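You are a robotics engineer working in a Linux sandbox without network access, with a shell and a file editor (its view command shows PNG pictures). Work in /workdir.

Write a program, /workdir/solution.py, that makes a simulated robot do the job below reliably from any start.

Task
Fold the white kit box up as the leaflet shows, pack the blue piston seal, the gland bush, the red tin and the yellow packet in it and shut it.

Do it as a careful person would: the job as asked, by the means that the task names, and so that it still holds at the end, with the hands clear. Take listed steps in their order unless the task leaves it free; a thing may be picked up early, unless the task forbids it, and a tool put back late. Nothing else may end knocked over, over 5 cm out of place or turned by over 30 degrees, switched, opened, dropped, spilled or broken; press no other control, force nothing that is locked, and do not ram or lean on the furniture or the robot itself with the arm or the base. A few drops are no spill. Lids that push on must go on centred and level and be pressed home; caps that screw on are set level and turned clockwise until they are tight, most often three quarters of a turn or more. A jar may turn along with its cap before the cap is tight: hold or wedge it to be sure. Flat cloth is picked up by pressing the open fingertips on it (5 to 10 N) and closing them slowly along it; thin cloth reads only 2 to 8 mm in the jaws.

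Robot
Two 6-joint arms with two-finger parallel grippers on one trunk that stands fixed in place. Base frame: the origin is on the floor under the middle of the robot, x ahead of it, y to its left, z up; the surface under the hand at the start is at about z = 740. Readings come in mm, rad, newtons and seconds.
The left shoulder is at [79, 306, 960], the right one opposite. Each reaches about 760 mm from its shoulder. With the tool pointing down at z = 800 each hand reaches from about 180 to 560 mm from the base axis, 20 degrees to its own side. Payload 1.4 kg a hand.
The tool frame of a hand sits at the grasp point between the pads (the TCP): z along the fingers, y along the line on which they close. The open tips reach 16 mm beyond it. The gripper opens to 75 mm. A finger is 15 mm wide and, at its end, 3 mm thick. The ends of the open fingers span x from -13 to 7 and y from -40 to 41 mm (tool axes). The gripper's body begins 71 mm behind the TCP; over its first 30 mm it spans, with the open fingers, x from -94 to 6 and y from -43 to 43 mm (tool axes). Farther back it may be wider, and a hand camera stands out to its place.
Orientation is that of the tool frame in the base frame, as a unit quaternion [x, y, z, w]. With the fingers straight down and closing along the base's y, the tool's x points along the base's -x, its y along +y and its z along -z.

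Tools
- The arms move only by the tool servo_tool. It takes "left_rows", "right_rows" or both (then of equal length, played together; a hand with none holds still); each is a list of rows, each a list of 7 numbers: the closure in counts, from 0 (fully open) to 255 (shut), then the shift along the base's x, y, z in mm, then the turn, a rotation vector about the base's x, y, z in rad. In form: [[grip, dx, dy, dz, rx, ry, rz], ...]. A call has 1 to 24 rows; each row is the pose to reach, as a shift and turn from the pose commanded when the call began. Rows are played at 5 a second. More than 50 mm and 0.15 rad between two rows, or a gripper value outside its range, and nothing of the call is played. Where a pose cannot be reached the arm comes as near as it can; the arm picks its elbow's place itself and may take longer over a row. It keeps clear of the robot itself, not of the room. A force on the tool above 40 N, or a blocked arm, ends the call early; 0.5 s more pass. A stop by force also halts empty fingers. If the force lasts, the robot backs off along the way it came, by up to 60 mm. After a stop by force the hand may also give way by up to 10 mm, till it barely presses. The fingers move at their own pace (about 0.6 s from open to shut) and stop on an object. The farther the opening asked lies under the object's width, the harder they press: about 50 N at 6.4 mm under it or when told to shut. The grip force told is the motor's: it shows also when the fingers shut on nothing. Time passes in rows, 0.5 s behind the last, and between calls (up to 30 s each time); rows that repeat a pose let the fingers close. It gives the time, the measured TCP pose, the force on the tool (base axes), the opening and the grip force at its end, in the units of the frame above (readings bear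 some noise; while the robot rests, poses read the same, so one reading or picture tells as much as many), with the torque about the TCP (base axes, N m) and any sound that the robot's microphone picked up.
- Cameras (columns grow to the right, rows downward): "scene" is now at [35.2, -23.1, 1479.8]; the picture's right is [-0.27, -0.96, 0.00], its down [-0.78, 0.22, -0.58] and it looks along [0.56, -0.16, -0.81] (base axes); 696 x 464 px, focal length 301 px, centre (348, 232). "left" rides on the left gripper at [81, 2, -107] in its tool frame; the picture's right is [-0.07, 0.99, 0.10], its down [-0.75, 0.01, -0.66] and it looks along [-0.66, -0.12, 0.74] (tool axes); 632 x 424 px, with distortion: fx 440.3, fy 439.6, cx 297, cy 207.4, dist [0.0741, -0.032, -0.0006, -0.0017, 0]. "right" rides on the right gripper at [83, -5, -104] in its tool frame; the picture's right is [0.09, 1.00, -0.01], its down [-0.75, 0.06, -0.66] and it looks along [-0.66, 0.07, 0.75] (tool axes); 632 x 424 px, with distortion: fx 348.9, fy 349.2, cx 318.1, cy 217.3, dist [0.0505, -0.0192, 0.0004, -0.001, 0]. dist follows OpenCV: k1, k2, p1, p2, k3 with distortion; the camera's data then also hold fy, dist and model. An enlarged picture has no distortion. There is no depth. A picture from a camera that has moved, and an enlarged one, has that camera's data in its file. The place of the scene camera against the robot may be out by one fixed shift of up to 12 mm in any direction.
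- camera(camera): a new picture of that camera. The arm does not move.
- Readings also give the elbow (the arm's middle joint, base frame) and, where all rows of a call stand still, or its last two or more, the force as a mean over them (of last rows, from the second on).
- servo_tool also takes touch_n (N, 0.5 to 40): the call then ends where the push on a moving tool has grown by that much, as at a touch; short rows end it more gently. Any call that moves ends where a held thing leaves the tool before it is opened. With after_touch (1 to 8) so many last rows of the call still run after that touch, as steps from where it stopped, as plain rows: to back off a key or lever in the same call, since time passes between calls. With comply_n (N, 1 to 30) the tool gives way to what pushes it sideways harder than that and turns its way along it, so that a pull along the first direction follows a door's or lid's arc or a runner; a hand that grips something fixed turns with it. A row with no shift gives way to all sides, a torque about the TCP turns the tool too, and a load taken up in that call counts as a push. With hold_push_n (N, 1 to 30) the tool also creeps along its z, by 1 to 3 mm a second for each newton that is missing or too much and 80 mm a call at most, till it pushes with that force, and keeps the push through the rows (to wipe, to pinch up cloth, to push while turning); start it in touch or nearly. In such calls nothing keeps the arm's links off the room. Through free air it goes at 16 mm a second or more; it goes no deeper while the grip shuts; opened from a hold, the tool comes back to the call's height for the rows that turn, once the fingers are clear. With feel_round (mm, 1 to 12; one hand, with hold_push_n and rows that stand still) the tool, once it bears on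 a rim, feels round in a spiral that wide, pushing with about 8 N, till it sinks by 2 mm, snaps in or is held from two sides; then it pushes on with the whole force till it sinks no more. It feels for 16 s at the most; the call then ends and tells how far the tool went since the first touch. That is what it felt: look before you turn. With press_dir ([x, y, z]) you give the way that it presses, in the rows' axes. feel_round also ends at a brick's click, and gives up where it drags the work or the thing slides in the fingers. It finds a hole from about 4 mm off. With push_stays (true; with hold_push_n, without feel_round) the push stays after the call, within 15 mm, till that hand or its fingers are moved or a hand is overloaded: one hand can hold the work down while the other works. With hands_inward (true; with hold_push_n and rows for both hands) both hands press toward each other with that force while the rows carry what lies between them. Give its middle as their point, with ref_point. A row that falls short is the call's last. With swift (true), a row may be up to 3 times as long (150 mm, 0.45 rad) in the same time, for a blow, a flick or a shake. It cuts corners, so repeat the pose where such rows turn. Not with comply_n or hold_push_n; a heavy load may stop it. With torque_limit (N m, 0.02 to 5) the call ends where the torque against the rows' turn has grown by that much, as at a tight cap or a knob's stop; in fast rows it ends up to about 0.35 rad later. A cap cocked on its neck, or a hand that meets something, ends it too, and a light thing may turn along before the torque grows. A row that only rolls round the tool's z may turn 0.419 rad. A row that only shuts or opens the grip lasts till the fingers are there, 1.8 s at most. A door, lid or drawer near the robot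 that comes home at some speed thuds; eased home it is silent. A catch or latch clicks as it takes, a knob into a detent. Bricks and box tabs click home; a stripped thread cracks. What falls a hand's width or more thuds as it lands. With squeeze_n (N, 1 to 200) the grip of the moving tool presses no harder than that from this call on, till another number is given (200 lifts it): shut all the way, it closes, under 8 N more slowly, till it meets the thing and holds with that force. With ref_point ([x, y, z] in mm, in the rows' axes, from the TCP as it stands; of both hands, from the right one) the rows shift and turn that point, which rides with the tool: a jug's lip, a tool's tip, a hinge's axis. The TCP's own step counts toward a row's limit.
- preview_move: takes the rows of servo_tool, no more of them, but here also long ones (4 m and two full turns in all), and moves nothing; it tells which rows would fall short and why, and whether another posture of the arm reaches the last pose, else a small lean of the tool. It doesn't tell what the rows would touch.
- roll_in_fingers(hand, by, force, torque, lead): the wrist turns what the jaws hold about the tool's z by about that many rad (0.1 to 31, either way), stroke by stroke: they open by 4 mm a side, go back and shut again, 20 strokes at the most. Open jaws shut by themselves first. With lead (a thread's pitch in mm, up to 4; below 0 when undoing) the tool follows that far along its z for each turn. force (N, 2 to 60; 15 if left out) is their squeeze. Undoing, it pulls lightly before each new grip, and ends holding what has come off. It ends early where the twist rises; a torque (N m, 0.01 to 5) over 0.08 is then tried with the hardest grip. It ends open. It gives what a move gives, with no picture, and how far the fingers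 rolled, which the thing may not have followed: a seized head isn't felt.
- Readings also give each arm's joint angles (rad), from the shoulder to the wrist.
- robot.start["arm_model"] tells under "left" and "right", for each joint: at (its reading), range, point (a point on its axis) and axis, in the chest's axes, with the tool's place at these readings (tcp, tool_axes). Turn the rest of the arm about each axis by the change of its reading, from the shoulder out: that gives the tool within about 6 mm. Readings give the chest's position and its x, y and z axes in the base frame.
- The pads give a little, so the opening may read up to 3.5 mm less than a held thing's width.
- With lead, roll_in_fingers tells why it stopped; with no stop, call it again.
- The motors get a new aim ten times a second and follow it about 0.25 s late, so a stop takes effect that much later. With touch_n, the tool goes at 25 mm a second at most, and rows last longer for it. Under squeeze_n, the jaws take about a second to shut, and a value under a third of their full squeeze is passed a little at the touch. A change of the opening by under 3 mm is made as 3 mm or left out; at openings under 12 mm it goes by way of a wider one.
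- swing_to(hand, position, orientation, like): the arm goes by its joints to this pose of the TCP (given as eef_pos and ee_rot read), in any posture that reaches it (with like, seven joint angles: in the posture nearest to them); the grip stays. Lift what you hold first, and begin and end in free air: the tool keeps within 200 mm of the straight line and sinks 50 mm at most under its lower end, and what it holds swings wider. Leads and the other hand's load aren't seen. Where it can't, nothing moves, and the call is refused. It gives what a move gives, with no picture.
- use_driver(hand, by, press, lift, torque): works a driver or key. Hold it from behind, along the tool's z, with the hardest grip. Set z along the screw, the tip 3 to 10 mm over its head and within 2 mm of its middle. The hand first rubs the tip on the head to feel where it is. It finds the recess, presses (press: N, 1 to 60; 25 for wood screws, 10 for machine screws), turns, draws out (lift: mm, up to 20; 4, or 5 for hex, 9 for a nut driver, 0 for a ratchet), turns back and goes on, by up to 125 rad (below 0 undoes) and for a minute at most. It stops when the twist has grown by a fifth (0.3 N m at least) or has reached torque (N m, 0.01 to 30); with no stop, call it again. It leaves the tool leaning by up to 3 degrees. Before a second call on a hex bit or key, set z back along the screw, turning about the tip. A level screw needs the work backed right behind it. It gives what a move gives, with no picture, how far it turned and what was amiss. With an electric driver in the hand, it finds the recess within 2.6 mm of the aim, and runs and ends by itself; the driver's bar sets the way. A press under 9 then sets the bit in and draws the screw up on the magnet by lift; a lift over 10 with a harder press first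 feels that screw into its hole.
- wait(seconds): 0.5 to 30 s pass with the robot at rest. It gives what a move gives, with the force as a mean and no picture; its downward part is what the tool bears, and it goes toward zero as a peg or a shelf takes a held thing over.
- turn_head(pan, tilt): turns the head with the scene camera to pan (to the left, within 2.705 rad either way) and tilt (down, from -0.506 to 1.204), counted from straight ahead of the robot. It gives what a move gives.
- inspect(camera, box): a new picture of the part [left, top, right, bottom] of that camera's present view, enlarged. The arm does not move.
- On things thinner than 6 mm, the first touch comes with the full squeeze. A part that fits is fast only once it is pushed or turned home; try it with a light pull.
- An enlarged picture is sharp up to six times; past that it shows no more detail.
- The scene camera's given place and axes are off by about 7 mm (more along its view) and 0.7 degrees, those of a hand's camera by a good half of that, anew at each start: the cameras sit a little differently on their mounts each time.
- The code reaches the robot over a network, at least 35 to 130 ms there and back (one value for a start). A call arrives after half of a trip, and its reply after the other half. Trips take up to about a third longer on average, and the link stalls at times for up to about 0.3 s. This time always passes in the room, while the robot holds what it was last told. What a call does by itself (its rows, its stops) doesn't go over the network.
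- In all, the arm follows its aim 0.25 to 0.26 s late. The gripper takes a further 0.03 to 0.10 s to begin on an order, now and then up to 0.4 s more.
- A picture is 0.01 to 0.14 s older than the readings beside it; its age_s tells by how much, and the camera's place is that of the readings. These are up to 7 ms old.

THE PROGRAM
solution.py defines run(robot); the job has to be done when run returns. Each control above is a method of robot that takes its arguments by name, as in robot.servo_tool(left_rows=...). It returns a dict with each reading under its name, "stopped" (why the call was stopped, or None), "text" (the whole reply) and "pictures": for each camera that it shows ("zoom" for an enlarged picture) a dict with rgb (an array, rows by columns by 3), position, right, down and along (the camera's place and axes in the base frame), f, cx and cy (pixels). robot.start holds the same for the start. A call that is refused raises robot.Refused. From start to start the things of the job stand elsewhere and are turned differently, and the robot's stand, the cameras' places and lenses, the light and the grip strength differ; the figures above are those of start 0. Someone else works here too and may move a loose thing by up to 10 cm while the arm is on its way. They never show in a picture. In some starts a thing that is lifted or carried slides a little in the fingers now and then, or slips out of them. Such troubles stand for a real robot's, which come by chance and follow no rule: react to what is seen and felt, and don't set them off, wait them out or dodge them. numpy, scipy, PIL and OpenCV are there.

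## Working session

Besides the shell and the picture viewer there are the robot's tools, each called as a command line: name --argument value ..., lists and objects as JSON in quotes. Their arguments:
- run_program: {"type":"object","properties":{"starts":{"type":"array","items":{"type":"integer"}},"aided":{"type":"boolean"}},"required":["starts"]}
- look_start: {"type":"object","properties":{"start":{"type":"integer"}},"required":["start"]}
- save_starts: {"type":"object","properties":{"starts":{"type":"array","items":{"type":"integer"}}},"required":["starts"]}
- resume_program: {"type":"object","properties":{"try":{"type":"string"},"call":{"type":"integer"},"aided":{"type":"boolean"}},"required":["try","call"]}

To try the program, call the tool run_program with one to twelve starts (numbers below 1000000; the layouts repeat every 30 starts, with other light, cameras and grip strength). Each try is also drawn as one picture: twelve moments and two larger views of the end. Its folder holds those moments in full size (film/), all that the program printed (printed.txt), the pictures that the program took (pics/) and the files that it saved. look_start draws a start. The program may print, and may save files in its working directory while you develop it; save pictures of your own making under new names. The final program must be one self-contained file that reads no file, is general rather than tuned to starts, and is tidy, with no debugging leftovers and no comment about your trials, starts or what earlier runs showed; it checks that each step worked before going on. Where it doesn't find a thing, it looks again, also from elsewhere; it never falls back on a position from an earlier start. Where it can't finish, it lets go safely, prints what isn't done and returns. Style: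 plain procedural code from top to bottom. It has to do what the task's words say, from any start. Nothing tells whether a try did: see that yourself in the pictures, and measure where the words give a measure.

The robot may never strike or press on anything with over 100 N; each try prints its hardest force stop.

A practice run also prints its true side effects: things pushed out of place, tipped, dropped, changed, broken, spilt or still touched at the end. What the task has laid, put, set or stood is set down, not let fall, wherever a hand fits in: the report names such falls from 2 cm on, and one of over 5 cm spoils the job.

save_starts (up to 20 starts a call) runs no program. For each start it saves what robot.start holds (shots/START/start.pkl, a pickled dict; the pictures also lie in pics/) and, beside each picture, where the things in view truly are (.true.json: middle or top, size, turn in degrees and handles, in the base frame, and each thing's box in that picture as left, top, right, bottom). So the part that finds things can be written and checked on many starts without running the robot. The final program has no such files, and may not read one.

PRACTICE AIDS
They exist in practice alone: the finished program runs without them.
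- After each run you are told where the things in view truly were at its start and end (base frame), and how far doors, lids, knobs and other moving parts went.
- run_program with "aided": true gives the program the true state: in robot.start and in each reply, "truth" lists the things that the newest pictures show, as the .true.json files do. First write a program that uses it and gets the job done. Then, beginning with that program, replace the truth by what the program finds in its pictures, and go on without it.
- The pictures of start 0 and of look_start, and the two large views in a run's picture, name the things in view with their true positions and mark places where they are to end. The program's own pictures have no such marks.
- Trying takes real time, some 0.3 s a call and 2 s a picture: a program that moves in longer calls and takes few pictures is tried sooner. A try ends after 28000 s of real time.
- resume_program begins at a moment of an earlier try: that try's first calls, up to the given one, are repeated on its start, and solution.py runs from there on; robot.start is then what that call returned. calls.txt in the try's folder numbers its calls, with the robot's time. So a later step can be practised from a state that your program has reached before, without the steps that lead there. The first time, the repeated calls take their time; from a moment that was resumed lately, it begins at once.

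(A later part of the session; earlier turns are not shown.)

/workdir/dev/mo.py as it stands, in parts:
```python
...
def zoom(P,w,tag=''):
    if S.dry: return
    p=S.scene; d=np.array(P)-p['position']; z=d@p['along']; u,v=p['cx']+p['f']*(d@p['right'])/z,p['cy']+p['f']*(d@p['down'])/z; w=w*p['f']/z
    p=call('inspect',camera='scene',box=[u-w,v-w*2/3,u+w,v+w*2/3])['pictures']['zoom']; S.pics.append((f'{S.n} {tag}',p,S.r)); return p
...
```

run_program --starts '[124,125,126,127,128,129,130,131,132,133,134,135]'

```text
start 124: the program ran to its end; ended at 922 s after 1035 calls; force stops 0; side effects: none; picture: runs/112_start124/film.png
truly, at the start (base frame, mm): white kit box middle [497.0, 154.0, 745.0], turned 73.0 degrees; blue piston seal middle [431.0, -16.0, 753.0], turned -36.0 degrees; white kit box inside top [495.0, 155.0, 747.0], turned 73.0 degrees; gland bush middle [471.0, 398.0, 753.0], turned -109.0 degrees; red tin middle [373.0, 420.0, 753.0], turned 175.0 degrees; yellow packet middle [388.0, -164.0, 753.0], turned -157.0 degrees; white kit box left back ear middle [372.0, 79.0, 745.0], turned to 0.0 degrees (shut 90.0, open 0.0); white kit box left lid wing middle [285.0, 117.0, 745.0], turned to 0.0 degrees (shut 90.0, open 0.0); white kit box left side middle [464.0, 50.0, 745.0], turned to 0.0 degrees (shut 90.0, open 0.0); white kit box lid middle [317.0, 211.0, 745.0], turned to 0.0 degrees (shut 90.0, open 0.0); white kit box back wall middle [404.0, 183.0, 745.0], turned to -0.0 degrees (shut 90.0, open 0.0); white kit box lid flap middle [234.0, 237.0, 745.0], turned to 0.0 degrees (shut 90.0, open 0.0); white kit box right lid wing middle [344.0, 306.0, 745.0], turned to 0.0 degrees (shut 90.0, open 0.0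); white kit box left front ear middle [559.0, 21.0, 745.0], turned to -0.0 degrees (shut 90.0, open 0.0); white kit box right back ear middle [438.0, 287.0, 745.0], turned to 0.0 degrees (shut 90.0, open 0.0); white kit box front wall middle [589.0, 125.0, 745.0], turned to -0.0 degrees (shut 90.0, open 0.0)
truly, at the end (base frame, mm): white kit box middle [340.0, 10.0, 745.0], turned -93.0 degrees; white kit box inside top [342.0, 10.0, 747.0], turned -93.0 degrees
truly, parts that move: white kit box left back ear turns from 90 (shut) to 0 (open) degrees: 0 at the start, -78.2 to 172 on the way, 89.4 at the end; white kit box left lid wing turns from 90 (shut) to 0 (open) degrees: 0 at the start, 0 to 172 on the way, 93.6 at the end; white kit box left side turns from 90 (shut) to 0 (open) degrees: 0 at the start, 0 to 160.9 on the way, 90.3 at the end; white kit box lid turns from 90 (shut) to 0 (open) degrees: 0 at the start, -0.5 to 95.4 on the way, 95.3 at the end; white kit box back wall turns from 90 (shut) to 0 (open) degrees: -0 at the start, -1.2 to 90.5 on the way, 90.5 at the end; white kit box lid flap turns from 90 (shut) to 0 (open) degrees: 0 at the start, -1.2 to 124.3 on the way, 84.3 at the end; white kit box right lid wing turns from 90 (shut) to 0 (open) degrees: 0 at the start, -1.7 to 172 on the way, 92.5 at the end; white kit box left front ear turns from 90 (shut) to 0 (open) degrees: -0 at the start, -78.2 to 172 on the way, 89.6 at the end
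The box is folded, packed and shut.

start 125: the program ran to its end; ended at 851 s after 896 calls; force stops 0; side effects: none; picture: runs/112_start125/film.png
truly, at the start (base frame, mm): white kit box middle [364.0, -9.0, 742.0], turned -87.0 degrees; blue piston seal middle [398.0, -228.0, 748.0], turned -38.0 degrees; white kit box inside top [365.0, -9.0, 743.0], turned -87.0 degrees; gland bush middle [378.0, 236.0, 749.0], turned 70.0 degrees; red tin middle [339.0, -319.0, 749.0], turned -112.0 degrees; yellow packet middle [260.0, 240.0, 750.0], turned 56.0 degrees; white kit box left front ear middle [260.0, 96.0, 742.0], turned to -0.0 degrees (shut 90.0, open 0.0); white kit box left side middle [359.0, 100.0, 742.0], turned to 0.0 degrees (shut 90.0, open 0.0); white kit box right side middle [369.0, -118.0, 742.0], turned to 0.0 degrees (shut 90.0, open 0.0); white kit box right front ear middle [270.0, -122.0, 742.0], turned to -0.0 degrees (shut 90.0, open 0.0); white kit box front wall middle [267.0, -13.0, 742.0], turned to -0.0 degrees (shut 90.0, open 0.0); white kit box left back ear middle [455.0, 104.0, 742.0], turned to 0.0 degrees (shut 90.0, open 0.0); white kit box right back ear middle [465.0, -113.0, 742.0], turned to 0.0 degrees (shut 90.0, open 0.0); white kit box wall top middle [241.0, -14.0, 742.0], turned to -0.0 degrees (shut 90.0, open 0.0); white kit box inner wall middle [216.0, -15.0, 742.0], turned to 0.0 degrees (shut 90.0, open 0.0); white kit box back wall middle [460.0, -4.0, 742.0], turned to -0.0 degrees (shut 90.0, open 0.0)
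truly, at the end (base frame, mm): white kit box middle [324.0, -73.0, 742.0], turned -84.0 degrees; white kit box inside top [325.0, -73.0, 743.0], turned -84.0 degrees; white kit box right side middle [332.0, -158.0, 764.0], turned to 91.5 degrees (shut 90.0, open 0.0); white kit box right lid wing middle [337.0, -153.0, 766.0], turned to 93.4 degrees (shut 90.0, open 0.0)
truly, parts that move: white kit box left front ear turns from 90 (shut) to 0 (open) degrees: -0 at the start, -78.9 to 172 on the way, 89.6 at the end; white kit box left side turns from 90 (shut) to 0 (open) degrees: 0 at the start, 0 to 161.1 on the way, 91.4 at the end; white kit box right side turns from 90 (shut) to 0 (open) degrees: 0 at the start, -0.1 to 161.5 on the way, 91.5 at the end; white kit box right front ear turns from 90 (shut) to 0 (open) degrees: -0 at the start, -78.9 to 172 on the way, 89.6 at the end; white kit box front wall turns from 90 (shut) to 0 (open) degrees: -0 at the start, -0 to 91.3 on the way, 89.4 at the end; white kit box left back ear turns from 90 (shut) to 0 (open) degrees: 0 at the start, -78.9 to 172 on the way, 89.5 at the end; white kit box right back ear turns from 90 (shut) to 0 (open) degrees: 0 at the start, -78.9 to 172 on the way, 89.5 at the end; white kit box wall top turns from 90 (shut) to 0 (open) degrees: -0 at the start, -0.4 to 98.2 on the way, 83.5 at the end
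advance_blank: the blue piston seal is not in the jaws
The box is folded, packed and shut.

start 126: the program ran to its end; ended at 940 s after 971 calls; force stops 0; side effects: none; picture: runs/112_start126/film.png
truly, at the start (base frame, mm): white kit box middle [310.0, 225.0, 746.0], turned -68.0 degrees; blue piston seal middle [187.0, 499.0, 752.0], turned 3.0 degrees; white kit box inside top [312.0, 225.0, 747.0], turned -68.0 degrees; gland bush middle [292.0, 428.0, 753.0], turned -78.0 degrees; red tin middle [342.0, -154.0, 753.0], turned 55.0 degrees; yellow packet middle [426.0, -30.0, 753.0], turned 45.0 degrees; white kit box left side middle [270.0, 326.0, 746.0], turned to 0.0 degrees (shut 90.0, open 0.0); white kit box right front ear middle [258.0, 87.0, 746.0], turned to -0.0 degrees (shut 90.0, open 0.0); white kit box left back ear middle [359.0, 361.0, 746.0], turned to 0.0 degrees (shut 90.0, open 0.0); white kit box left front ear middle [178.0, 290.0, 746.0], turned to -0.0 degrees (shut 90.0, open 0.0); white kit box right side middle [350.0, 123.0, 746.0], turned to 0.0 degrees (shut 90.0, open 0.0); white kit box back wall middle [400.0, 260.0, 746.0], turned to -0.0 degrees (shut 90.0, open 0.0); white kit box left lid wing middle [451.0, 387.0, 746.0], turned to 0.0 degrees (shut 90.0, open 0.0); white kit box wall top middle [196.0, 180.0, 746.0], turned to -0.0 degrees (shut 90.0, open 0.0); white kit box front wall middle [220.0, 189.0, 746.0], turned to -0.0 degrees (shut 90.0, open 0.0); white kit box inner wall middle [172.0, 170.0, 746.0], turned to 0.0 degrees (shut 90.0, open 0.0)
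truly, at the end (base frame, mm): white kit box middle [352.0, 6.0, 746.0], turned -94.0 degrees; white kit box inside top [354.0, 6.0, 747.0], turned -94.0 degrees; leaflet middle [405.0, 659.0, 877.0], turned -51.0 degrees
truly, parts that move: white kit box left side turns from 90 (shut) to 0 (open) degrees: 0 at the start, 0 to 161 on the way, 90.8 at the end; white kit box right front ear turns from 90 (shut) to 0 (open) degrees: -0 at the start, -77.8 to 172 on the way, 89.6 at the end; white kit box left back ear turns from 90 (shut) to 0 (open) degrees: 0 at the start, -78.5 to 172 on the way, 89.4 at the end; white kit box left front ear turns from 90 (shut) to 0 (open) degrees: -0 at the start, -78.6 to 172 on the way, 89.6 at the end; white kit box right side turns from 90 (shut) to 0 (open) degrees: 0 at the start, 0 to 160.7 on the way, 90.2 at the end; white kit box back wall turns from 90 (shut) to 0 (open) degrees: -0 at the start, -0.8 to 90.5 on the way, 90.5 at the end; white kit box left lid wing turns from 90 (shut) to 0 (open) degrees: 0 at the start, 0 to 172 on the way, 93.4 at the end; white kit box wall top turns from 90 (shut) to 0 (open) degrees: -0 at the start, -0.6 to 97.8 on the way, 92.7 at the end
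The box is folded, packed and shut.

start 127: the program ran to its end; ended at 917 s after 949 calls; force stops 0; side effects: none; picture: runs/112_start127/film.png
truly, at the start (base frame, mm): white kit box middle [395.0, 98.0, 736.0], turned -67.0 degrees; blue piston seal middle [466.0, 350.0, 743.0], turned -120.0 degrees; white kit box inside top [396.0, 99.0, 738.0], turned -67.0 degrees; gland bush middle [522.0, -118.0, 744.0], turned 108.0 degrees; red tin middle [441.0, -296.0, 744.0], turned -18.0 degrees; yellow packet middle [288.0, 335.0, 743.0], turned -64.0 degrees; white kit box left side middle [352.0, 199.0, 736.0], turned to 0.0 degrees (shut 90.0, open 0.0); white kit box left front ear middle [261.0, 160.0, 736.0], turned to -0.0 degrees (shut 90.0, open 0.0); white kit box left back ear middle [441.0, 236.0, 736.0], turned to 0.0 degrees (shut 90.0, open 0.0); white kit box front wall middle [305.0, 61.0, 736.0], turned to -0.0 degrees (shut 90.0, open 0.0); white kit box right front ear middle [345.0, -41.0, 736.0], turned to -0.0 degrees (shut 90.0, open 0.0); white kit box wall top middle [281.0, 51.0, 736.0], turned to -0.0 degrees (shut 90.0, open 0.0); white kit box back wall middle [484.0, 135.0, 736.0], turned to -0.0 degrees (shut 90.0, open 0.0); white kit box inner wall middle [258.0, 41.0, 736.0], turned to 0.0 degrees (shut 90.0, open 0.0); white kit box left lid wing middle [533.0, 263.0, 736.0], turned to 0.0 degrees (shut 90.0, open 0.0); white kit box right side middle [437.0, -3.0, 736.0], turned to 0.0 degrees (shut 90.0, open 0.0)
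truly, at the end (base frame, mm): white kit box middle [330.0, -4.0, 736.0], turned -85.0 degrees; white kit box inside top [332.0, -4.0, 738.0], turned -85.0 degrees
truly, parts that move: white kit box left side turns from 90 (shut) to 0 (open) degrees: 0 at the start, 0 to 161 on the way, 91.1 at the end; white kit box left front ear turns from 90 (shut) to 0 (open) degrees: -0 at the start, -78.8 to 172 on the way, 89.6 at the end; white kit box left back ear turns from 90 (shut) to 0 (open) degrees: 0 at the start, -78.8 to 172 on the way, 89.4 at the end; white kit box front wall turns from 90 (shut) to 0 (open) degrees: -0 at the start, -0 to 90.6 on the way, 89.4 at the end; white kit box right front ear turns from 90 (shut) to 0 (open) degrees: -0 at the start, -78.9 to 172 on the way, 89.6 at the end; white kit box wall top turns from 90 (shut) to 0 (open) degrees: -0 at the start, -0 to 98 on the way, 84.8 at the end; white kit box back wall turns from 90 (shut) to 0 (open) degrees: -0 at the start, -0.9 to 90.5 on the way, 87.4 at the end; white kit box inner wall turns from 90 (shut) to 0 (open) degrees: 0 at the start, -5.3 to 109.4 on the way, 94.2 at the end
carry_in: the red tin is not in the jaws
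The box is folded, packed and shut.

start 128: the program ran to its end; ended at 818 s after 942 calls; force stops 0; side effects: none; picture: runs/112_start128/film.png
truly, at the start (base frame, mm): white kit box middle [431.0, -131.0, 741.0], turned -125.0 degrees; blue piston seal middle [392.0, -398.0, 748.0], turned -106.0 degrees; white kit box inside top [432.0, -132.0, 743.0], turned -125.0 degrees; gland bush middle [601.0, 164.0, 749.0], turned -126.0 degrees; red tin middle [261.0, -395.0, 748.0], turned -157.0 degrees; yellow packet middle [437.0, 134.0, 749.0], turned 112.0 degrees; white kit box right side middle [368.0, -220.0, 741.0], turned to 0.0 degrees (shut 90.0, open 0.0); white kit box right front ear middle [287.0, -162.0, 741.0], turned to -0.0 degrees (shut 90.0, open 0.0); white kit box right back ear middle [446.0, -275.0, 741.0], turned to 0.0 degrees (shut 90.0, open 0.0); white kit box front wall middle [352.0, -75.0, 741.0], turned to -0.0 degrees (shut 90.0, open 0.0); white kit box wall top middle [331.0, -60.0, 741.0], turned to -0.0 degrees (shut 90.0, open 0.0); white kit box inner wall middle [310.0, -45.0, 741.0], turned to 0.0 degrees (shut 90.0, open 0.0); white kit box back wall middle [510.0, -186.0, 741.0], turned to -0.0 degrees (shut 90.0, open 0.0); white kit box right lid wing middle [530.0, -322.0, 741.0], turned to 0.0 degrees (shut 90.0, open 0.0); white kit box left side middle [494.0, -41.0, 741.0], turned to 0.0 degrees (shut 90.0, open 0.0); white kit box lid middle [585.0, -239.0, 741.0], turned to 0.0 degrees (shut 90.0, open 0.0)
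truly, at the end (base frame, mm): white kit box middle [353.0, -137.0, 741.0], turned -91.0 degrees; white kit box inside top [355.0, -137.0, 743.0], turned -91.0 degrees; white kit box right side middle [351.0, -223.0, 764.0], turned to 89.5 degrees (shut 90.0, open 0.0); white kit box right lid wing middle [355.0, -218.0, 766.0], turned to 93.1 degrees (shut 90.0, open 0.0); white kit box wall top middle [282.0, -135.0, 787.0], turned to 85.5 degrees (shut 90.0, open 0.0); white kit box front wall middle [279.0, -135.0, 764.0], turned to 89.4 degrees (shut 90.0, open 0.0); white kit box inner wall middle [286.0, -135.0, 765.0], turned to 93.6 degrees (shut 90.0, open 0.0)
truly, parts that move: white kit box right side turns from 90 (shut) to 0 (open) degrees: 0 at the start, 0 to 160.9 on the way, 89.5 at the end; white kit box right front ear turns from 90 (shut) to 0 (open) degrees: -0 at the start, -78.2 to 172 on the way, 89.6 at the end; white kit box right back ear turns from 90 (shut) to 0 (open) degrees: 0 at the start, -78.2 to 172 on the way, 89.5 at the end; white kit box front wall turns from 90 (shut) to 0 (open) degrees: -0 at the start, -0 to 90.6 on the way, 89.4 at the end; white kit box wall top turns from 90 (shut) to 0 (open) degrees: -0 at the start, -0.4 to 98.3 on the way, 85.5 at the end; white kit box inner wall turns from 90 (shut) to 0 (open) degrees: 0 at the start, -8 to 99.8 on the way, 93.6 at the end; white kit box back wall turns from 90 (shut) to 0 (open) degrees: -0 at the start, -1.1 to 90.5 on the way, 90.5 at the end; white kit box right lid wing turns from 90 (shut) to 0 (open) degrees: 0 at the start, -1.1 to 172 on the way, 93.1 at the end
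The box is folded, packed and shut.

start 129: the program ran to its end; ended at 770 s after 897 calls; force stops 0; side effects: none; picture: runs/112_start129/film.png
truly, at the start (base frame, mm): white kit box middle [419.0, 44.0, 732.0], turned -111.0 degrees; blue piston seal middle [437.0, 294.0, 738.0], turned 130.0 degrees; white kit box inside top [421.0, 44.0, 733.0], turned -111.0 degrees; gland bush middle [467.0, 411.0, 739.0], turned -11.0 degrees; red tin middle [279.0, -161.0, 739.0], turned -141.0 degrees; yellow packet middle [423.0, -193.0, 740.0], turned -115.0 degrees; white kit box left front ear middle [366.0, 182.0, 732.0], turned to -0.0 degrees (shut 90.0, open 0.0); white kit box inner wall middle [281.0, 98.0, 732.0], turned to 0.0 degrees (shut 90.0, open 0.0); white kit box wall top middle [305.0, 89.0, 732.0], turned to -0.0 degrees (shut 90.0, open 0.0); white kit box front wall middle [329.0, 80.0, 732.0], turned to -0.0 degrees (shut 90.0, open 0.0); white kit box left side middle [459.0, 146.0, 732.0], turned to 0.0 degrees (shut 90.0, open 0.0); white kit box right front ear middle [287.0, -21.0, 732.0], turned to -0.0 degrees (shut 90.0, open 0.0); white kit box left back ear middle [548.0, 111.0, 732.0], turned to 0.0 degrees (shut 90.0, open 0.0); white kit box back wall middle [509.0, 9.0, 732.0], turned to -0.0 degrees (shut 90.0, open 0.0); white kit box right side middle [379.0, -57.0, 732.0], turned to 0.0 degrees (shut 90.0, open 0.0); white kit box left lid wing middle [633.0, 67.0, 732.0], turned to 0.0 degrees (shut 90.0, open 0.0)
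truly, at the end (base frame, mm): white kit box middle [345.0, 0.0, 732.0], turned -91.0 degrees; white kit box inside top [347.0, 0.0, 733.0], turned -91.0 degrees
truly, parts that move: white kit box left front ear turns from 90 (shut) to 0 (open) degrees: -0 at the start, -76.5 to 172 on the way, 89.6 at the end; white kit box inner wall turns from 90 (shut) to 0 (open) degrees: 0 at the start, -0.6 to 109.3 on the way, 95 at the end; white kit box wall top turns from 90 (shut) to 0 (open) degrees: -0 at the start, -0.6 to 97.5 on the way, 84 at the end; white kit box front wall turns from 90 (shut) to 0 (open) degrees: -0 at the start, -0 to 90.6 on the way, 89.4 at the end; white kit box left side turns from 90 (shut) to 0 (open) degrees: 0 at the start, 0 to 160.5 on the way, 89.7 at the end; white kit box right front ear turns from 90 (shut) to 0 (open) degrees: -0 at the start, -78.9 to 172 on the way, 89.6 at the end; white kit box left back ear turns from 90 (shut) to 0 (open) degrees: 0 at the start, -76.5 to 172 on the way, 89.4 at the end; white kit box back wall turns from 90 (shut) to 0 (open) degrees: -0 at the start, -1.1 to 90.5 on the way, 88.7 at the end
The box is folded, packed and shut.

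start 130: the program ran to its end; ended at 762 s after 839 calls; force stops 0; side effects: none; picture: runs/112_start130/film.png
truly, at the start (base frame, mm): white kit box middle [329.0, 61.0, 735.0], turned -87.0 degrees; blue piston seal middle [423.0, 333.0, 743.0], turned 120.0 degrees; white kit box inside top [331.0, 62.0, 736.0], turned -87.0 degrees; gland bush middle [264.0, 235.0, 742.0], turned 155.0 degrees; red tin middle [439.0, -266.0, 743.0], turned 148.0 degrees; yellow packet middle [643.0, -187.0, 743.0], turned -12.0 degrees; white kit box right side middle [335.0, -48.0, 735.0], turned to 0.0 degrees (shut 90.0, open 0.0); white kit box left side middle [323.0, 170.0, 735.0], turned to 0.0 degrees (shut 90.0, open 0.0); white kit box left back ear middle [419.0, 176.0, 735.0], turned to 0.0 degrees (shut 90.0, open 0.0); white kit box right front ear middle [236.0, -53.0, 735.0], turned to -0.0 degrees (shut 90.0, open 0.0); white kit box right back ear middle [431.0, -42.0, 735.0], turned to 0.0 degrees (shut 90.0, open 0.0); white kit box left front ear middle [224.0, 165.0, 735.0], turned to -0.0 degrees (shut 90.0, open 0.0); white kit box back wall middle [426.0, 67.0, 735.0], turned to -0.0 degrees (shut 90.0, open 0.0); white kit box front wall middle [232.0, 56.0, 735.0], turned to -0.0 degrees (shut 90.0, open 0.0); white kit box left lid wing middle [514.0, 171.0, 735.0], turned to 0.0 degrees (shut 90.0, open 0.0); white kit box wall top middle [206.0, 55.0, 735.0], turned to -0.0 degrees (shut 90.0, open 0.0)
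truly, at the end (base frame, mm): white kit box middle [342.0, 7.0, 735.0], turned -90.0 degrees; white kit box inside top [344.0, 7.0, 736.0], turned -90.0 degrees
truly, parts that move: white kit box right side turns from 90 (shut) to 0 (open) degrees: 0 at the start, 0 to 160.8 on the way, 90.2 at the end; white kit box left side turns from 90 (shut) to 0 (open) degrees: 0 at the start, 0 to 160.4 on the way, 90 at the end; white kit box left back ear turns from 90 (shut) to 0 (open) degrees: 0 at the start, -76.6 to 172 on the way, 89.4 at the end; white kit box right front ear turns from 90 (shut) to 0 (open) degrees: -0 at the start, -77.9 to 172 on the way, 89.6 at the end; white kit box right back ear turns from 90 (shut) to 0 (open) degrees: 0 at the start, -77.9 to 172 on the way, 89.4 at the end; white kit box left front ear turns from 90 (shut) to 0 (open) degrees: -0 at the start, -76.6 to 172 on the way, 89.6 at the end; white kit box back wall turns from 90 (shut) to 0 (open) degrees: -0 at the start, -1.2 to 90.5 on the way, 88.1 at the end; white kit box front wall turns from 90 (shut) to 0 (open) degrees: -0 at the start, -0.1 to 90.6 on the way, 89.4 at the end
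The box is folded, packed and shut.

start 131: the program ran to its end; ended at 931 s after 1027 calls; force stops 0; side effects: none; picture: runs/112_start131/film.png
truly, at the start (base frame, mm): white kit box middle [448.0, -66.0, 750.0], turned -123.0 degrees; blue piston seal middle [576.0, 135.0, 756.0], turned -129.0 degrees; white kit box inside top [449.0, -67.0, 752.0], turned -123.0 degrees; gland bush middle [542.0, 288.0, 758.0], turned 174.0 degrees; red tin middle [295.0, -173.0, 758.0], turned -42.0 degrees; yellow packet middle [344.0, -364.0, 757.0], turned -32.0 degrees; white kit box right front ear middle [306.0, -105.0, 750.0], turned to -0.0 degrees (shut 90.0, open 0.0); white kit box right side middle [389.0, -158.0, 750.0], turned to 0.0 degrees (shut 90.0, open 0.0); white kit box inner wall middle [323.0, 13.0, 750.0], turned to 0.0 degrees (shut 90.0, open 0.0); white kit box front wall middle [366.0, -14.0, 750.0], turned to -0.0 degrees (shut 90.0, open 0.0); white kit box wall top middle [345.0, 0.0, 750.0], turned to -0.0 degrees (shut 90.0, open 0.0); white kit box right back ear middle [470.0, -210.0, 750.0], turned to 0.0 degrees (shut 90.0, open 0.0); white kit box left front ear middle [423.0, 79.0, 750.0], turned to -0.0 degrees (shut 90.0, open 0.0); white kit box back wall middle [529.0, -118.0, 750.0], turned to -0.0 degrees (shut 90.0, open 0.0); white kit box right lid wing middle [556.0, -253.0, 750.0], turned to 0.0 degrees (shut 90.0, open 0.0); white kit box left side middle [507.0, 26.0, 750.0], turned to 0.0 degrees (shut 90.0, open 0.0)
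truly, at the end (base frame, mm): white kit box middle [336.0, -47.0, 750.0], turned -92.0 degrees; white kit box inside top [337.0, -47.0, 752.0], turned -92.0 degrees
truly, parts that move: white kit box right front ear turns from 90 (shut) to 0 (open) degrees: -0 at the start, -77.9 to 172 on the way, 89.6 at the end; white kit box right side turns from 90 (shut) to 0 (open) degrees: 0 at the start, -0.1 to 160.7 on the way, 90.4 at the end; white kit box inner wall turns from 90 (shut) to 0 (open) degrees: 0 at the start, -7.3 to 108.7 on the way, 93.4 at the end; white kit box front wall turns from 90 (shut) to 0 (open) degrees: -0 at the start, -0.1 to 90.6 on the way, 89.4 at the end; white kit box wall top turns from 90 (shut) to 0 (open) degrees: -0 at the start, -0 to 98.6 on the way, 85.6 at the end; white kit box right back ear turns from 90 (shut) to 0 (open) degrees: 0 at the start, -77.9 to 172 on the way, 89.4 at the end; white kit box left front ear turns from 90 (shut) to 0 (open) degrees: -0 at the start, -78.7 to 172 on the way, 89.6 at the end; white kit box back wall turns from 90 (shut) to 0 (open) degrees: -0 at the start, -1.1 to 90.5 on the way, 89.7 at the end
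The box is folded, packed and shut.

start 132: the program ran to its end; ended at 914 s after 1076 calls; force stops 0; side effects: none; picture: runs/112_start132/film.png
truly, at the start (base frame, mm): white kit box middle [499.0, -54.0, 737.0], turned -133.0 degrees; blue piston seal middle [356.0, 259.0, 744.0], turned 32.0 degrees; white kit box inside top [500.0, -56.0, 738.0], turned -133.0 degrees; gland bush middle [395.0, -311.0, 744.0], turned 101.0 degrees; red tin middle [392.0, -195.0, 744.0], turned -14.0 degrees; yellow packet middle [583.0, 235.0, 744.0], turned -151.0 degrees; white kit box inner wall middle [390.0, 46.0, 737.0], turned to 0.0 degrees (shut 90.0, open 0.0); white kit box wall top middle [409.0, 29.0, 737.0], turned to -0.0 degrees (shut 90.0, open 0.0); white kit box left front ear middle [500.0, 93.0, 737.0], turned to -0.0 degrees (shut 90.0, open 0.0); white kit box front wall middle [428.0, 11.0, 737.0], turned to -0.0 degrees (shut 90.0, open 0.0); white kit box right front ear middle [352.0, -67.0, 737.0], turned to -0.0 degrees (shut 90.0, open 0.0); white kit box right side middle [424.0, -135.0, 737.0], turned to 0.0 degrees (shut 90.0, open 0.0); white kit box left side middle [573.0, 26.0, 737.0], turned to 0.0 degrees (shut 90.0, open 0.0); white kit box right back ear middle [495.0, -200.0, 737.0], turned to 0.0 degrees (shut 90.0, open 0.0); white kit box back wall middle [570.0, -120.0, 737.0], turned to -0.0 degrees (shut 90.0, open 0.0); white kit box right lid wing middle [572.0, -257.0, 737.0], turned to 0.0 degrees (shut 90.0, open 0.0)
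truly, at the end (base frame, mm): white kit box middle [343.0, -35.0, 737.0], turned -93.0 degrees; white kit box inside top [345.0, -35.0, 738.0], turned -93.0 degrees
truly, parts that move: white kit box inner wall turns from 90 (shut) to 0 (open) degrees: 0 at the start, -5.5 to 108.4 on the way, 92.1 at the end; white kit box wall top turns from 90 (shut) to 0 (open) degrees: -0 at the start, -0.5 to 97.7 on the way, 87 at the end; white kit box left front ear turns from 90 (shut) to 0 (open) degrees: -0 at the start, -78.6 to 172 on the way, 89.6 at the end; white kit box front wall turns from 90 (shut) to 0 (open) degrees: -0 at the start, -0.1 to 90.6 on the way, 89.4 at the end; white kit box right front ear turns from 90 (shut) to 0 (open) degrees: -0 at the start, -77.5 to 172 on the way, 89.6 at the end; white kit box right side turns from 90 (shut) to 0 (open) degrees: 0 at the start, 0 to 160.7 on the way, 90 at the end; white kit box left side turns from 90 (shut) to 0 (open) degrees: 0 at the start, 0 to 161 on the way, 91 at the end; white kit box right back ear turns from 90 (shut) to 0 (open) degrees: 0 at the start, -77.5 to 172 on the way, 89.4 at the end
advance_blank: the gland bush is not in the jaws
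The box is folded, packed and shut.

start 133: the program ran to its end; ended at 831 s after 885 calls; force stops 0; side effects: none; picture: runs/112_start133/film.png
truly, at the start (base frame, mm): white kit box middle [424.0, 150.0, 733.0], turned -95.0 degrees; blue piston seal middle [497.0, -66.0, 740.0], turned -130.0 degrees; white kit box inside top [425.0, 150.0, 734.0], turned -95.0 degrees; gland bush middle [626.0, -230.0, 741.0], turned 37.0 degrees; red tin middle [446.0, 320.0, 740.0], turned 114.0 degrees; yellow packet middle [374.0, 341.0, 740.0], turned 163.0 degrees; white kit box left front ear middle [334.0, 268.0, 733.0], turned to -0.0 degrees (shut 90.0, open 0.0); white kit box left side middle [433.0, 259.0, 733.0], turned to 0.0 degrees (shut 90.0, open 0.0); white kit box front wall middle [327.0, 159.0, 733.0], turned to -0.0 degrees (shut 90.0, open 0.0); white kit box wall top middle [301.0, 161.0, 733.0], turned to -0.0 degrees (shut 90.0, open 0.0); white kit box inner wall middle [276.0, 163.0, 733.0], turned to 0.0 degrees (shut 90.0, open 0.0); white kit box left back ear middle [529.0, 251.0, 733.0], turned to 0.0 degrees (shut 90.0, open 0.0); white kit box back wall middle [520.0, 142.0, 733.0], turned to -0.0 degrees (shut 90.0, open 0.0); white kit box right front ear middle [315.0, 50.0, 733.0], turned to -0.0 degrees (shut 90.0, open 0.0); white kit box right side middle [414.0, 42.0, 733.0], turned to 0.0 degrees (shut 90.0, open 0.0); white kit box left lid wing middle [623.0, 233.0, 733.0], turned to 0.0 degrees (shut 90.0, open 0.0)
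truly, at the end (base frame, mm): white kit box middle [336.0, 3.0, 733.0], turned -93.0 degrees; white kit box inside top [338.0, 3.0, 734.0], turned -93.0 degrees
truly, parts that move: white kit box left front ear turns from 90 (shut) to 0 (open) degrees: -0 at the start, -78.5 to 172 on the way, 89.6 at the end; white kit box left side turns from 90 (shut) to 0 (open) degrees: 0 at the start, 0 to 161 on the way, 90.4 at the end; white kit box front wall turns from 90 (shut) to 0 (open) degrees: -0 at the start, -0 to 90.6 on the way, 89.4 at the end; white kit box wall top turns from 90 (shut) to 0 (open) degrees: -0 at the start, -0 to 97.7 on the way, 85.6 at the end; white kit box inner wall turns from 90 (shut) to 0 (open) degrees: 0 at the start, -7 to 108.6 on the way, 93.5 at the end; white kit box left back ear turns from 90 (shut) to 0 (open) degrees: 0 at the start, -78.5 to 172 on the way, 89.4 at the end; white kit box back wall turns from 90 (shut) to 0 (open) degrees: -0 at the start, -0.8 to 90.5 on the way, 88.6 at the end; white kit box right front ear turns from 90 (shut) to 0 (open) degrees: -0 at the start, -78.9 to 172 on the way, 89.6 at the end
The box is folded, packed and shut.

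start 134: the program ran to its end; ended at 934 s after 1072 calls; force stops 0; side effects: none; picture: runs/112_start134/film.png
truly, at the start (base frame, mm): white kit box middle [331.0, 111.0, 741.0], turned -123.0 degrees; blue piston seal middle [339.0, -203.0, 749.0], turned 74.0 degrees; white kit box inside top [332.0, 110.0, 743.0], turned -123.0 degrees; gland bush middle [321.0, 300.0, 749.0], turned 29.0 degrees; red tin middle [272.0, -127.0, 749.0], turned 7.0 degrees; yellow packet middle [195.0, 356.0, 750.0], turned -120.0 degrees; white kit box right side middle [271.0, 19.0, 741.0], turned to 0.0 degrees (shut 90.0, open 0.0); white kit box right back ear middle [352.0, -33.0, 741.0], turned to 0.0 degrees (shut 90.0, open 0.0); white kit box right front ear middle [188.0, 73.0, 741.0], turned to -0.0 degrees (shut 90.0, open 0.0); white kit box back wall middle [412.0, 58.0, 742.0], turned to 0.0 degrees (shut 90.0, open 0.0); white kit box right lid wing middle [437.0, -76.0, 741.0], turned to 0.0 degrees (shut 90.0, open 0.0); white kit box left front ear middle [306.0, 256.0, 741.0], turned to -0.0 degrees (shut 90.0, open 0.0); white kit box front wall middle [249.0, 164.0, 741.0], turned to 0.0 degrees (shut 90.0, open 0.0); white kit box left side middle [390.0, 203.0, 741.0], turned to 0.0 degrees (shut 90.0, open 0.0); white kit box wall top middle [228.0, 178.0, 741.0], turned to 0.0 degrees (shut 90.0, open 0.0); white kit box inner wall middle [206.0, 191.0, 741.0], turned to 0.0 degrees (shut 90.0, open 0.0)
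truly, at the end (base frame, mm): white kit box middle [349.0, -82.0, 741.0], turned -89.0 degrees; white kit box inside top [351.0, -82.0, 743.0], turned -89.0 degrees; leaflet middle [597.0, 466.0, 873.0], turned -87.0 degrees; white kit box right side middle [351.0, -168.0, 764.0], turned to 90.0 degrees (shut 90.0, open 0.0); white kit box right lid wing middle [356.0, -162.0, 768.0], turned to 95.3 degrees (shut 90.0, open 0.0)
truly, parts that move: white kit box right side turns from 90 (shut) to 0 (open) degrees: 0 at the start, 0 to 160.5 on the way, 90 at the end; white kit box right back ear turns from 90 (shut) to 0 (open) degrees: 0 at the start, -76.9 to 172 on the way, 89.4 at the end; white kit box right front ear turns from 90 (shut) to 0 (open) degrees: -0 at the start, -76.9 to 172 on the way, 89.6 at the end; white kit box back wall turns from 90 (shut) to 0 (open) degrees: 0 at the start, -1.1 to 90.5 on the way, 90.5 at the end; white kit box right lid wing turns from 90 (shut) to 0 (open) degrees: 0 at the start, 0 to 172 on the way, 95.3 at the end; white kit box left front ear turns from 90 (shut) to 0 (open) degrees: -0 at the start, -77.3 to 172 on the way, 89.6 at the end; white kit box front wall turns from 90 (shut) to 0 (open) degrees: 0 at the start, 0 to 90.6 on the way, 89.4 at the end; white kit box left side turns from 90 (shut) to 0 (open) degrees: 0 at the start, 0 to 160.7 on the way, 89.5 at the end
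The box is folded, packed and shut.

start 135: the program ran to its end; ended at 798 s after 905 calls; force stops 0; side effects: none; picture: runs/112_start135/film.png
truly, at the start (base frame, mm): white kit box middle [458.0, -31.0, 745.0], turned -83.0 degrees; blue piston seal middle [506.0, -234.0, 752.0], turned -96.0 degrees; white kit box inside top [460.0, -31.0, 747.0], turned -83.0 degrees; gland bush middle [306.0, -209.0, 753.0], turned 132.0 degrees; red tin middle [461.0, 220.0, 753.0], turned 10.0 degrees; yellow packet middle [341.0, 167.0, 752.0], turned 103.0 degrees; white kit box right front ear middle [372.0, -151.0, 745.0], turned to -0.0 degrees (shut 90.0, open 0.0); white kit box left front ear middle [346.0, 65.0, 745.0], turned to -0.0 degrees (shut 90.0, open 0.0); white kit box right side middle [471.0, -139.0, 745.0], turned to 0.0 degrees (shut 90.0, open 0.0); white kit box wall top middle [336.0, -46.0, 745.0], turned to -0.0 degrees (shut 90.0, open 0.0); white kit box front wall middle [362.0, -43.0, 745.0], turned to -0.0 degrees (shut 90.0, open 0.0); white kit box inner wall middle [311.0, -49.0, 745.0], turned to 0.0 degrees (shut 90.0, open 0.0); white kit box left side middle [445.0, 77.0, 745.0], turned to 0.0 degrees (shut 90.0, open 0.0); white kit box right back ear middle [566.0, -128.0, 745.0], turned to 0.0 degrees (shut 90.0, open 0.0); white kit box left back ear middle [540.0, 89.0, 745.0], turned to 0.0 degrees (shut 90.0, open 0.0); white kit box back wall middle [554.0, -19.0, 745.0], turned to -0.0 degrees (shut 90.0, open 0.0)
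truly, at the end (base frame, mm): white kit box middle [319.0, -10.0, 745.0], turned -83.0 degrees; white kit box inside top [321.0, -10.0, 747.0], turned -83.0 degrees
truly, parts that move: white kit box right front ear turns from 90 (shut) to 0 (open) degrees: -0 at the start, -78.7 to 172 on the way, 89.6 at the end; white kit box left front ear turns from 90 (shut) to 0 (open) degrees: -0 at the start, -78.5 to 172 on the way, 89.6 at the end; white kit box right side turns from 90 (shut) to 0 (open) degrees: 0 at the start, 0 to 161 on the way, 89.7 at the end; white kit box wall top turns from 90 (shut) to 0 (open) degrees: -0 at the start, -0 to 97.9 on the way, 84.6 at the end; white kit box front wall turns from 90 (shut) to 0 (open) degrees: -0 at the start, -0 to 90.6 on the way, 89.4 at the end; white kit box inner wall turns from 90 (shut) to 0 (open) degrees: 0 at the start, -6.9 to 108.6 on the way, 94.5 at the end; white kit box left side turns from 90 (shut) to 0 (open) degrees: 0 at the start, 0 to 160.9 on the way, 91.6 at the end; white kit box right back ear turns from 90 (shut) to 0 (open) degrees: 0 at the start, -78.6 to 172 on the way, 89.4 at the end
The box is folded, packed and shut.
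```

```bash
cd /workdir; cp solution.py dev/good_112.py; ls runs/112_start124/film; cat > dev/fin.py <<'E'
import sys,glob,os,cv2,numpy as np
for tag,k in (('in',-3),('shut',-1)):
    ims=[]
    for d in sorted(glob.glob('/workdir/runs/%s_start*'%sys.argv[1])):
        fs=sorted(glob.glob(d+'/pics/*zoom.png'),key=lambda f:int(os.path.basename(f).split('_')[0]))
        im=cv2.resize(cv2.imread(fs[k]),(390,260),interpolation=cv2.INTER_AREA)
        cv2.putText(im,d[-3:],(4,20),0,.7,(0,255,0),2); ims.append(im)
    cv2.imwrite(f'/tmp/{tag}.png',np.vstack([np.hstack(ims[i:i+4]) for i in range(0,12,4)]))
ims=[]
for d in sorted(glob.glob('/workdir/runs/%s_start*'%sys.argv[1])):
    for h in ('left','right'):
        fs=sorted(glob.glob(d+f'/pics/*{h}.png'),key=lambda f:int(os.path.basename(f).split('_')[0]))
        im=cv2.resize(cv2.imread(fs[-1]),(300,200),interpolation=cv2.INTER_AREA)
        cv2.putText(im,d[-3:]+h[0],(4,20),0,.6,(0,255,0),2); ims.append(im)
cv2.imwrite('/tmp/sides.png',np.vstack([np.hstack(ims[i:i+6]) for i in range(0,24,6)]))
E
python3 dev/fin.py 112
```

```text
00_0s.png
01_42s.png
02_75s.png
03_122s.png
04_183s.png
05_237s.png
06_324s.png
07_427s.png
08_527s.png
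09_653s.png
10_764s.png
11_922s.png
```

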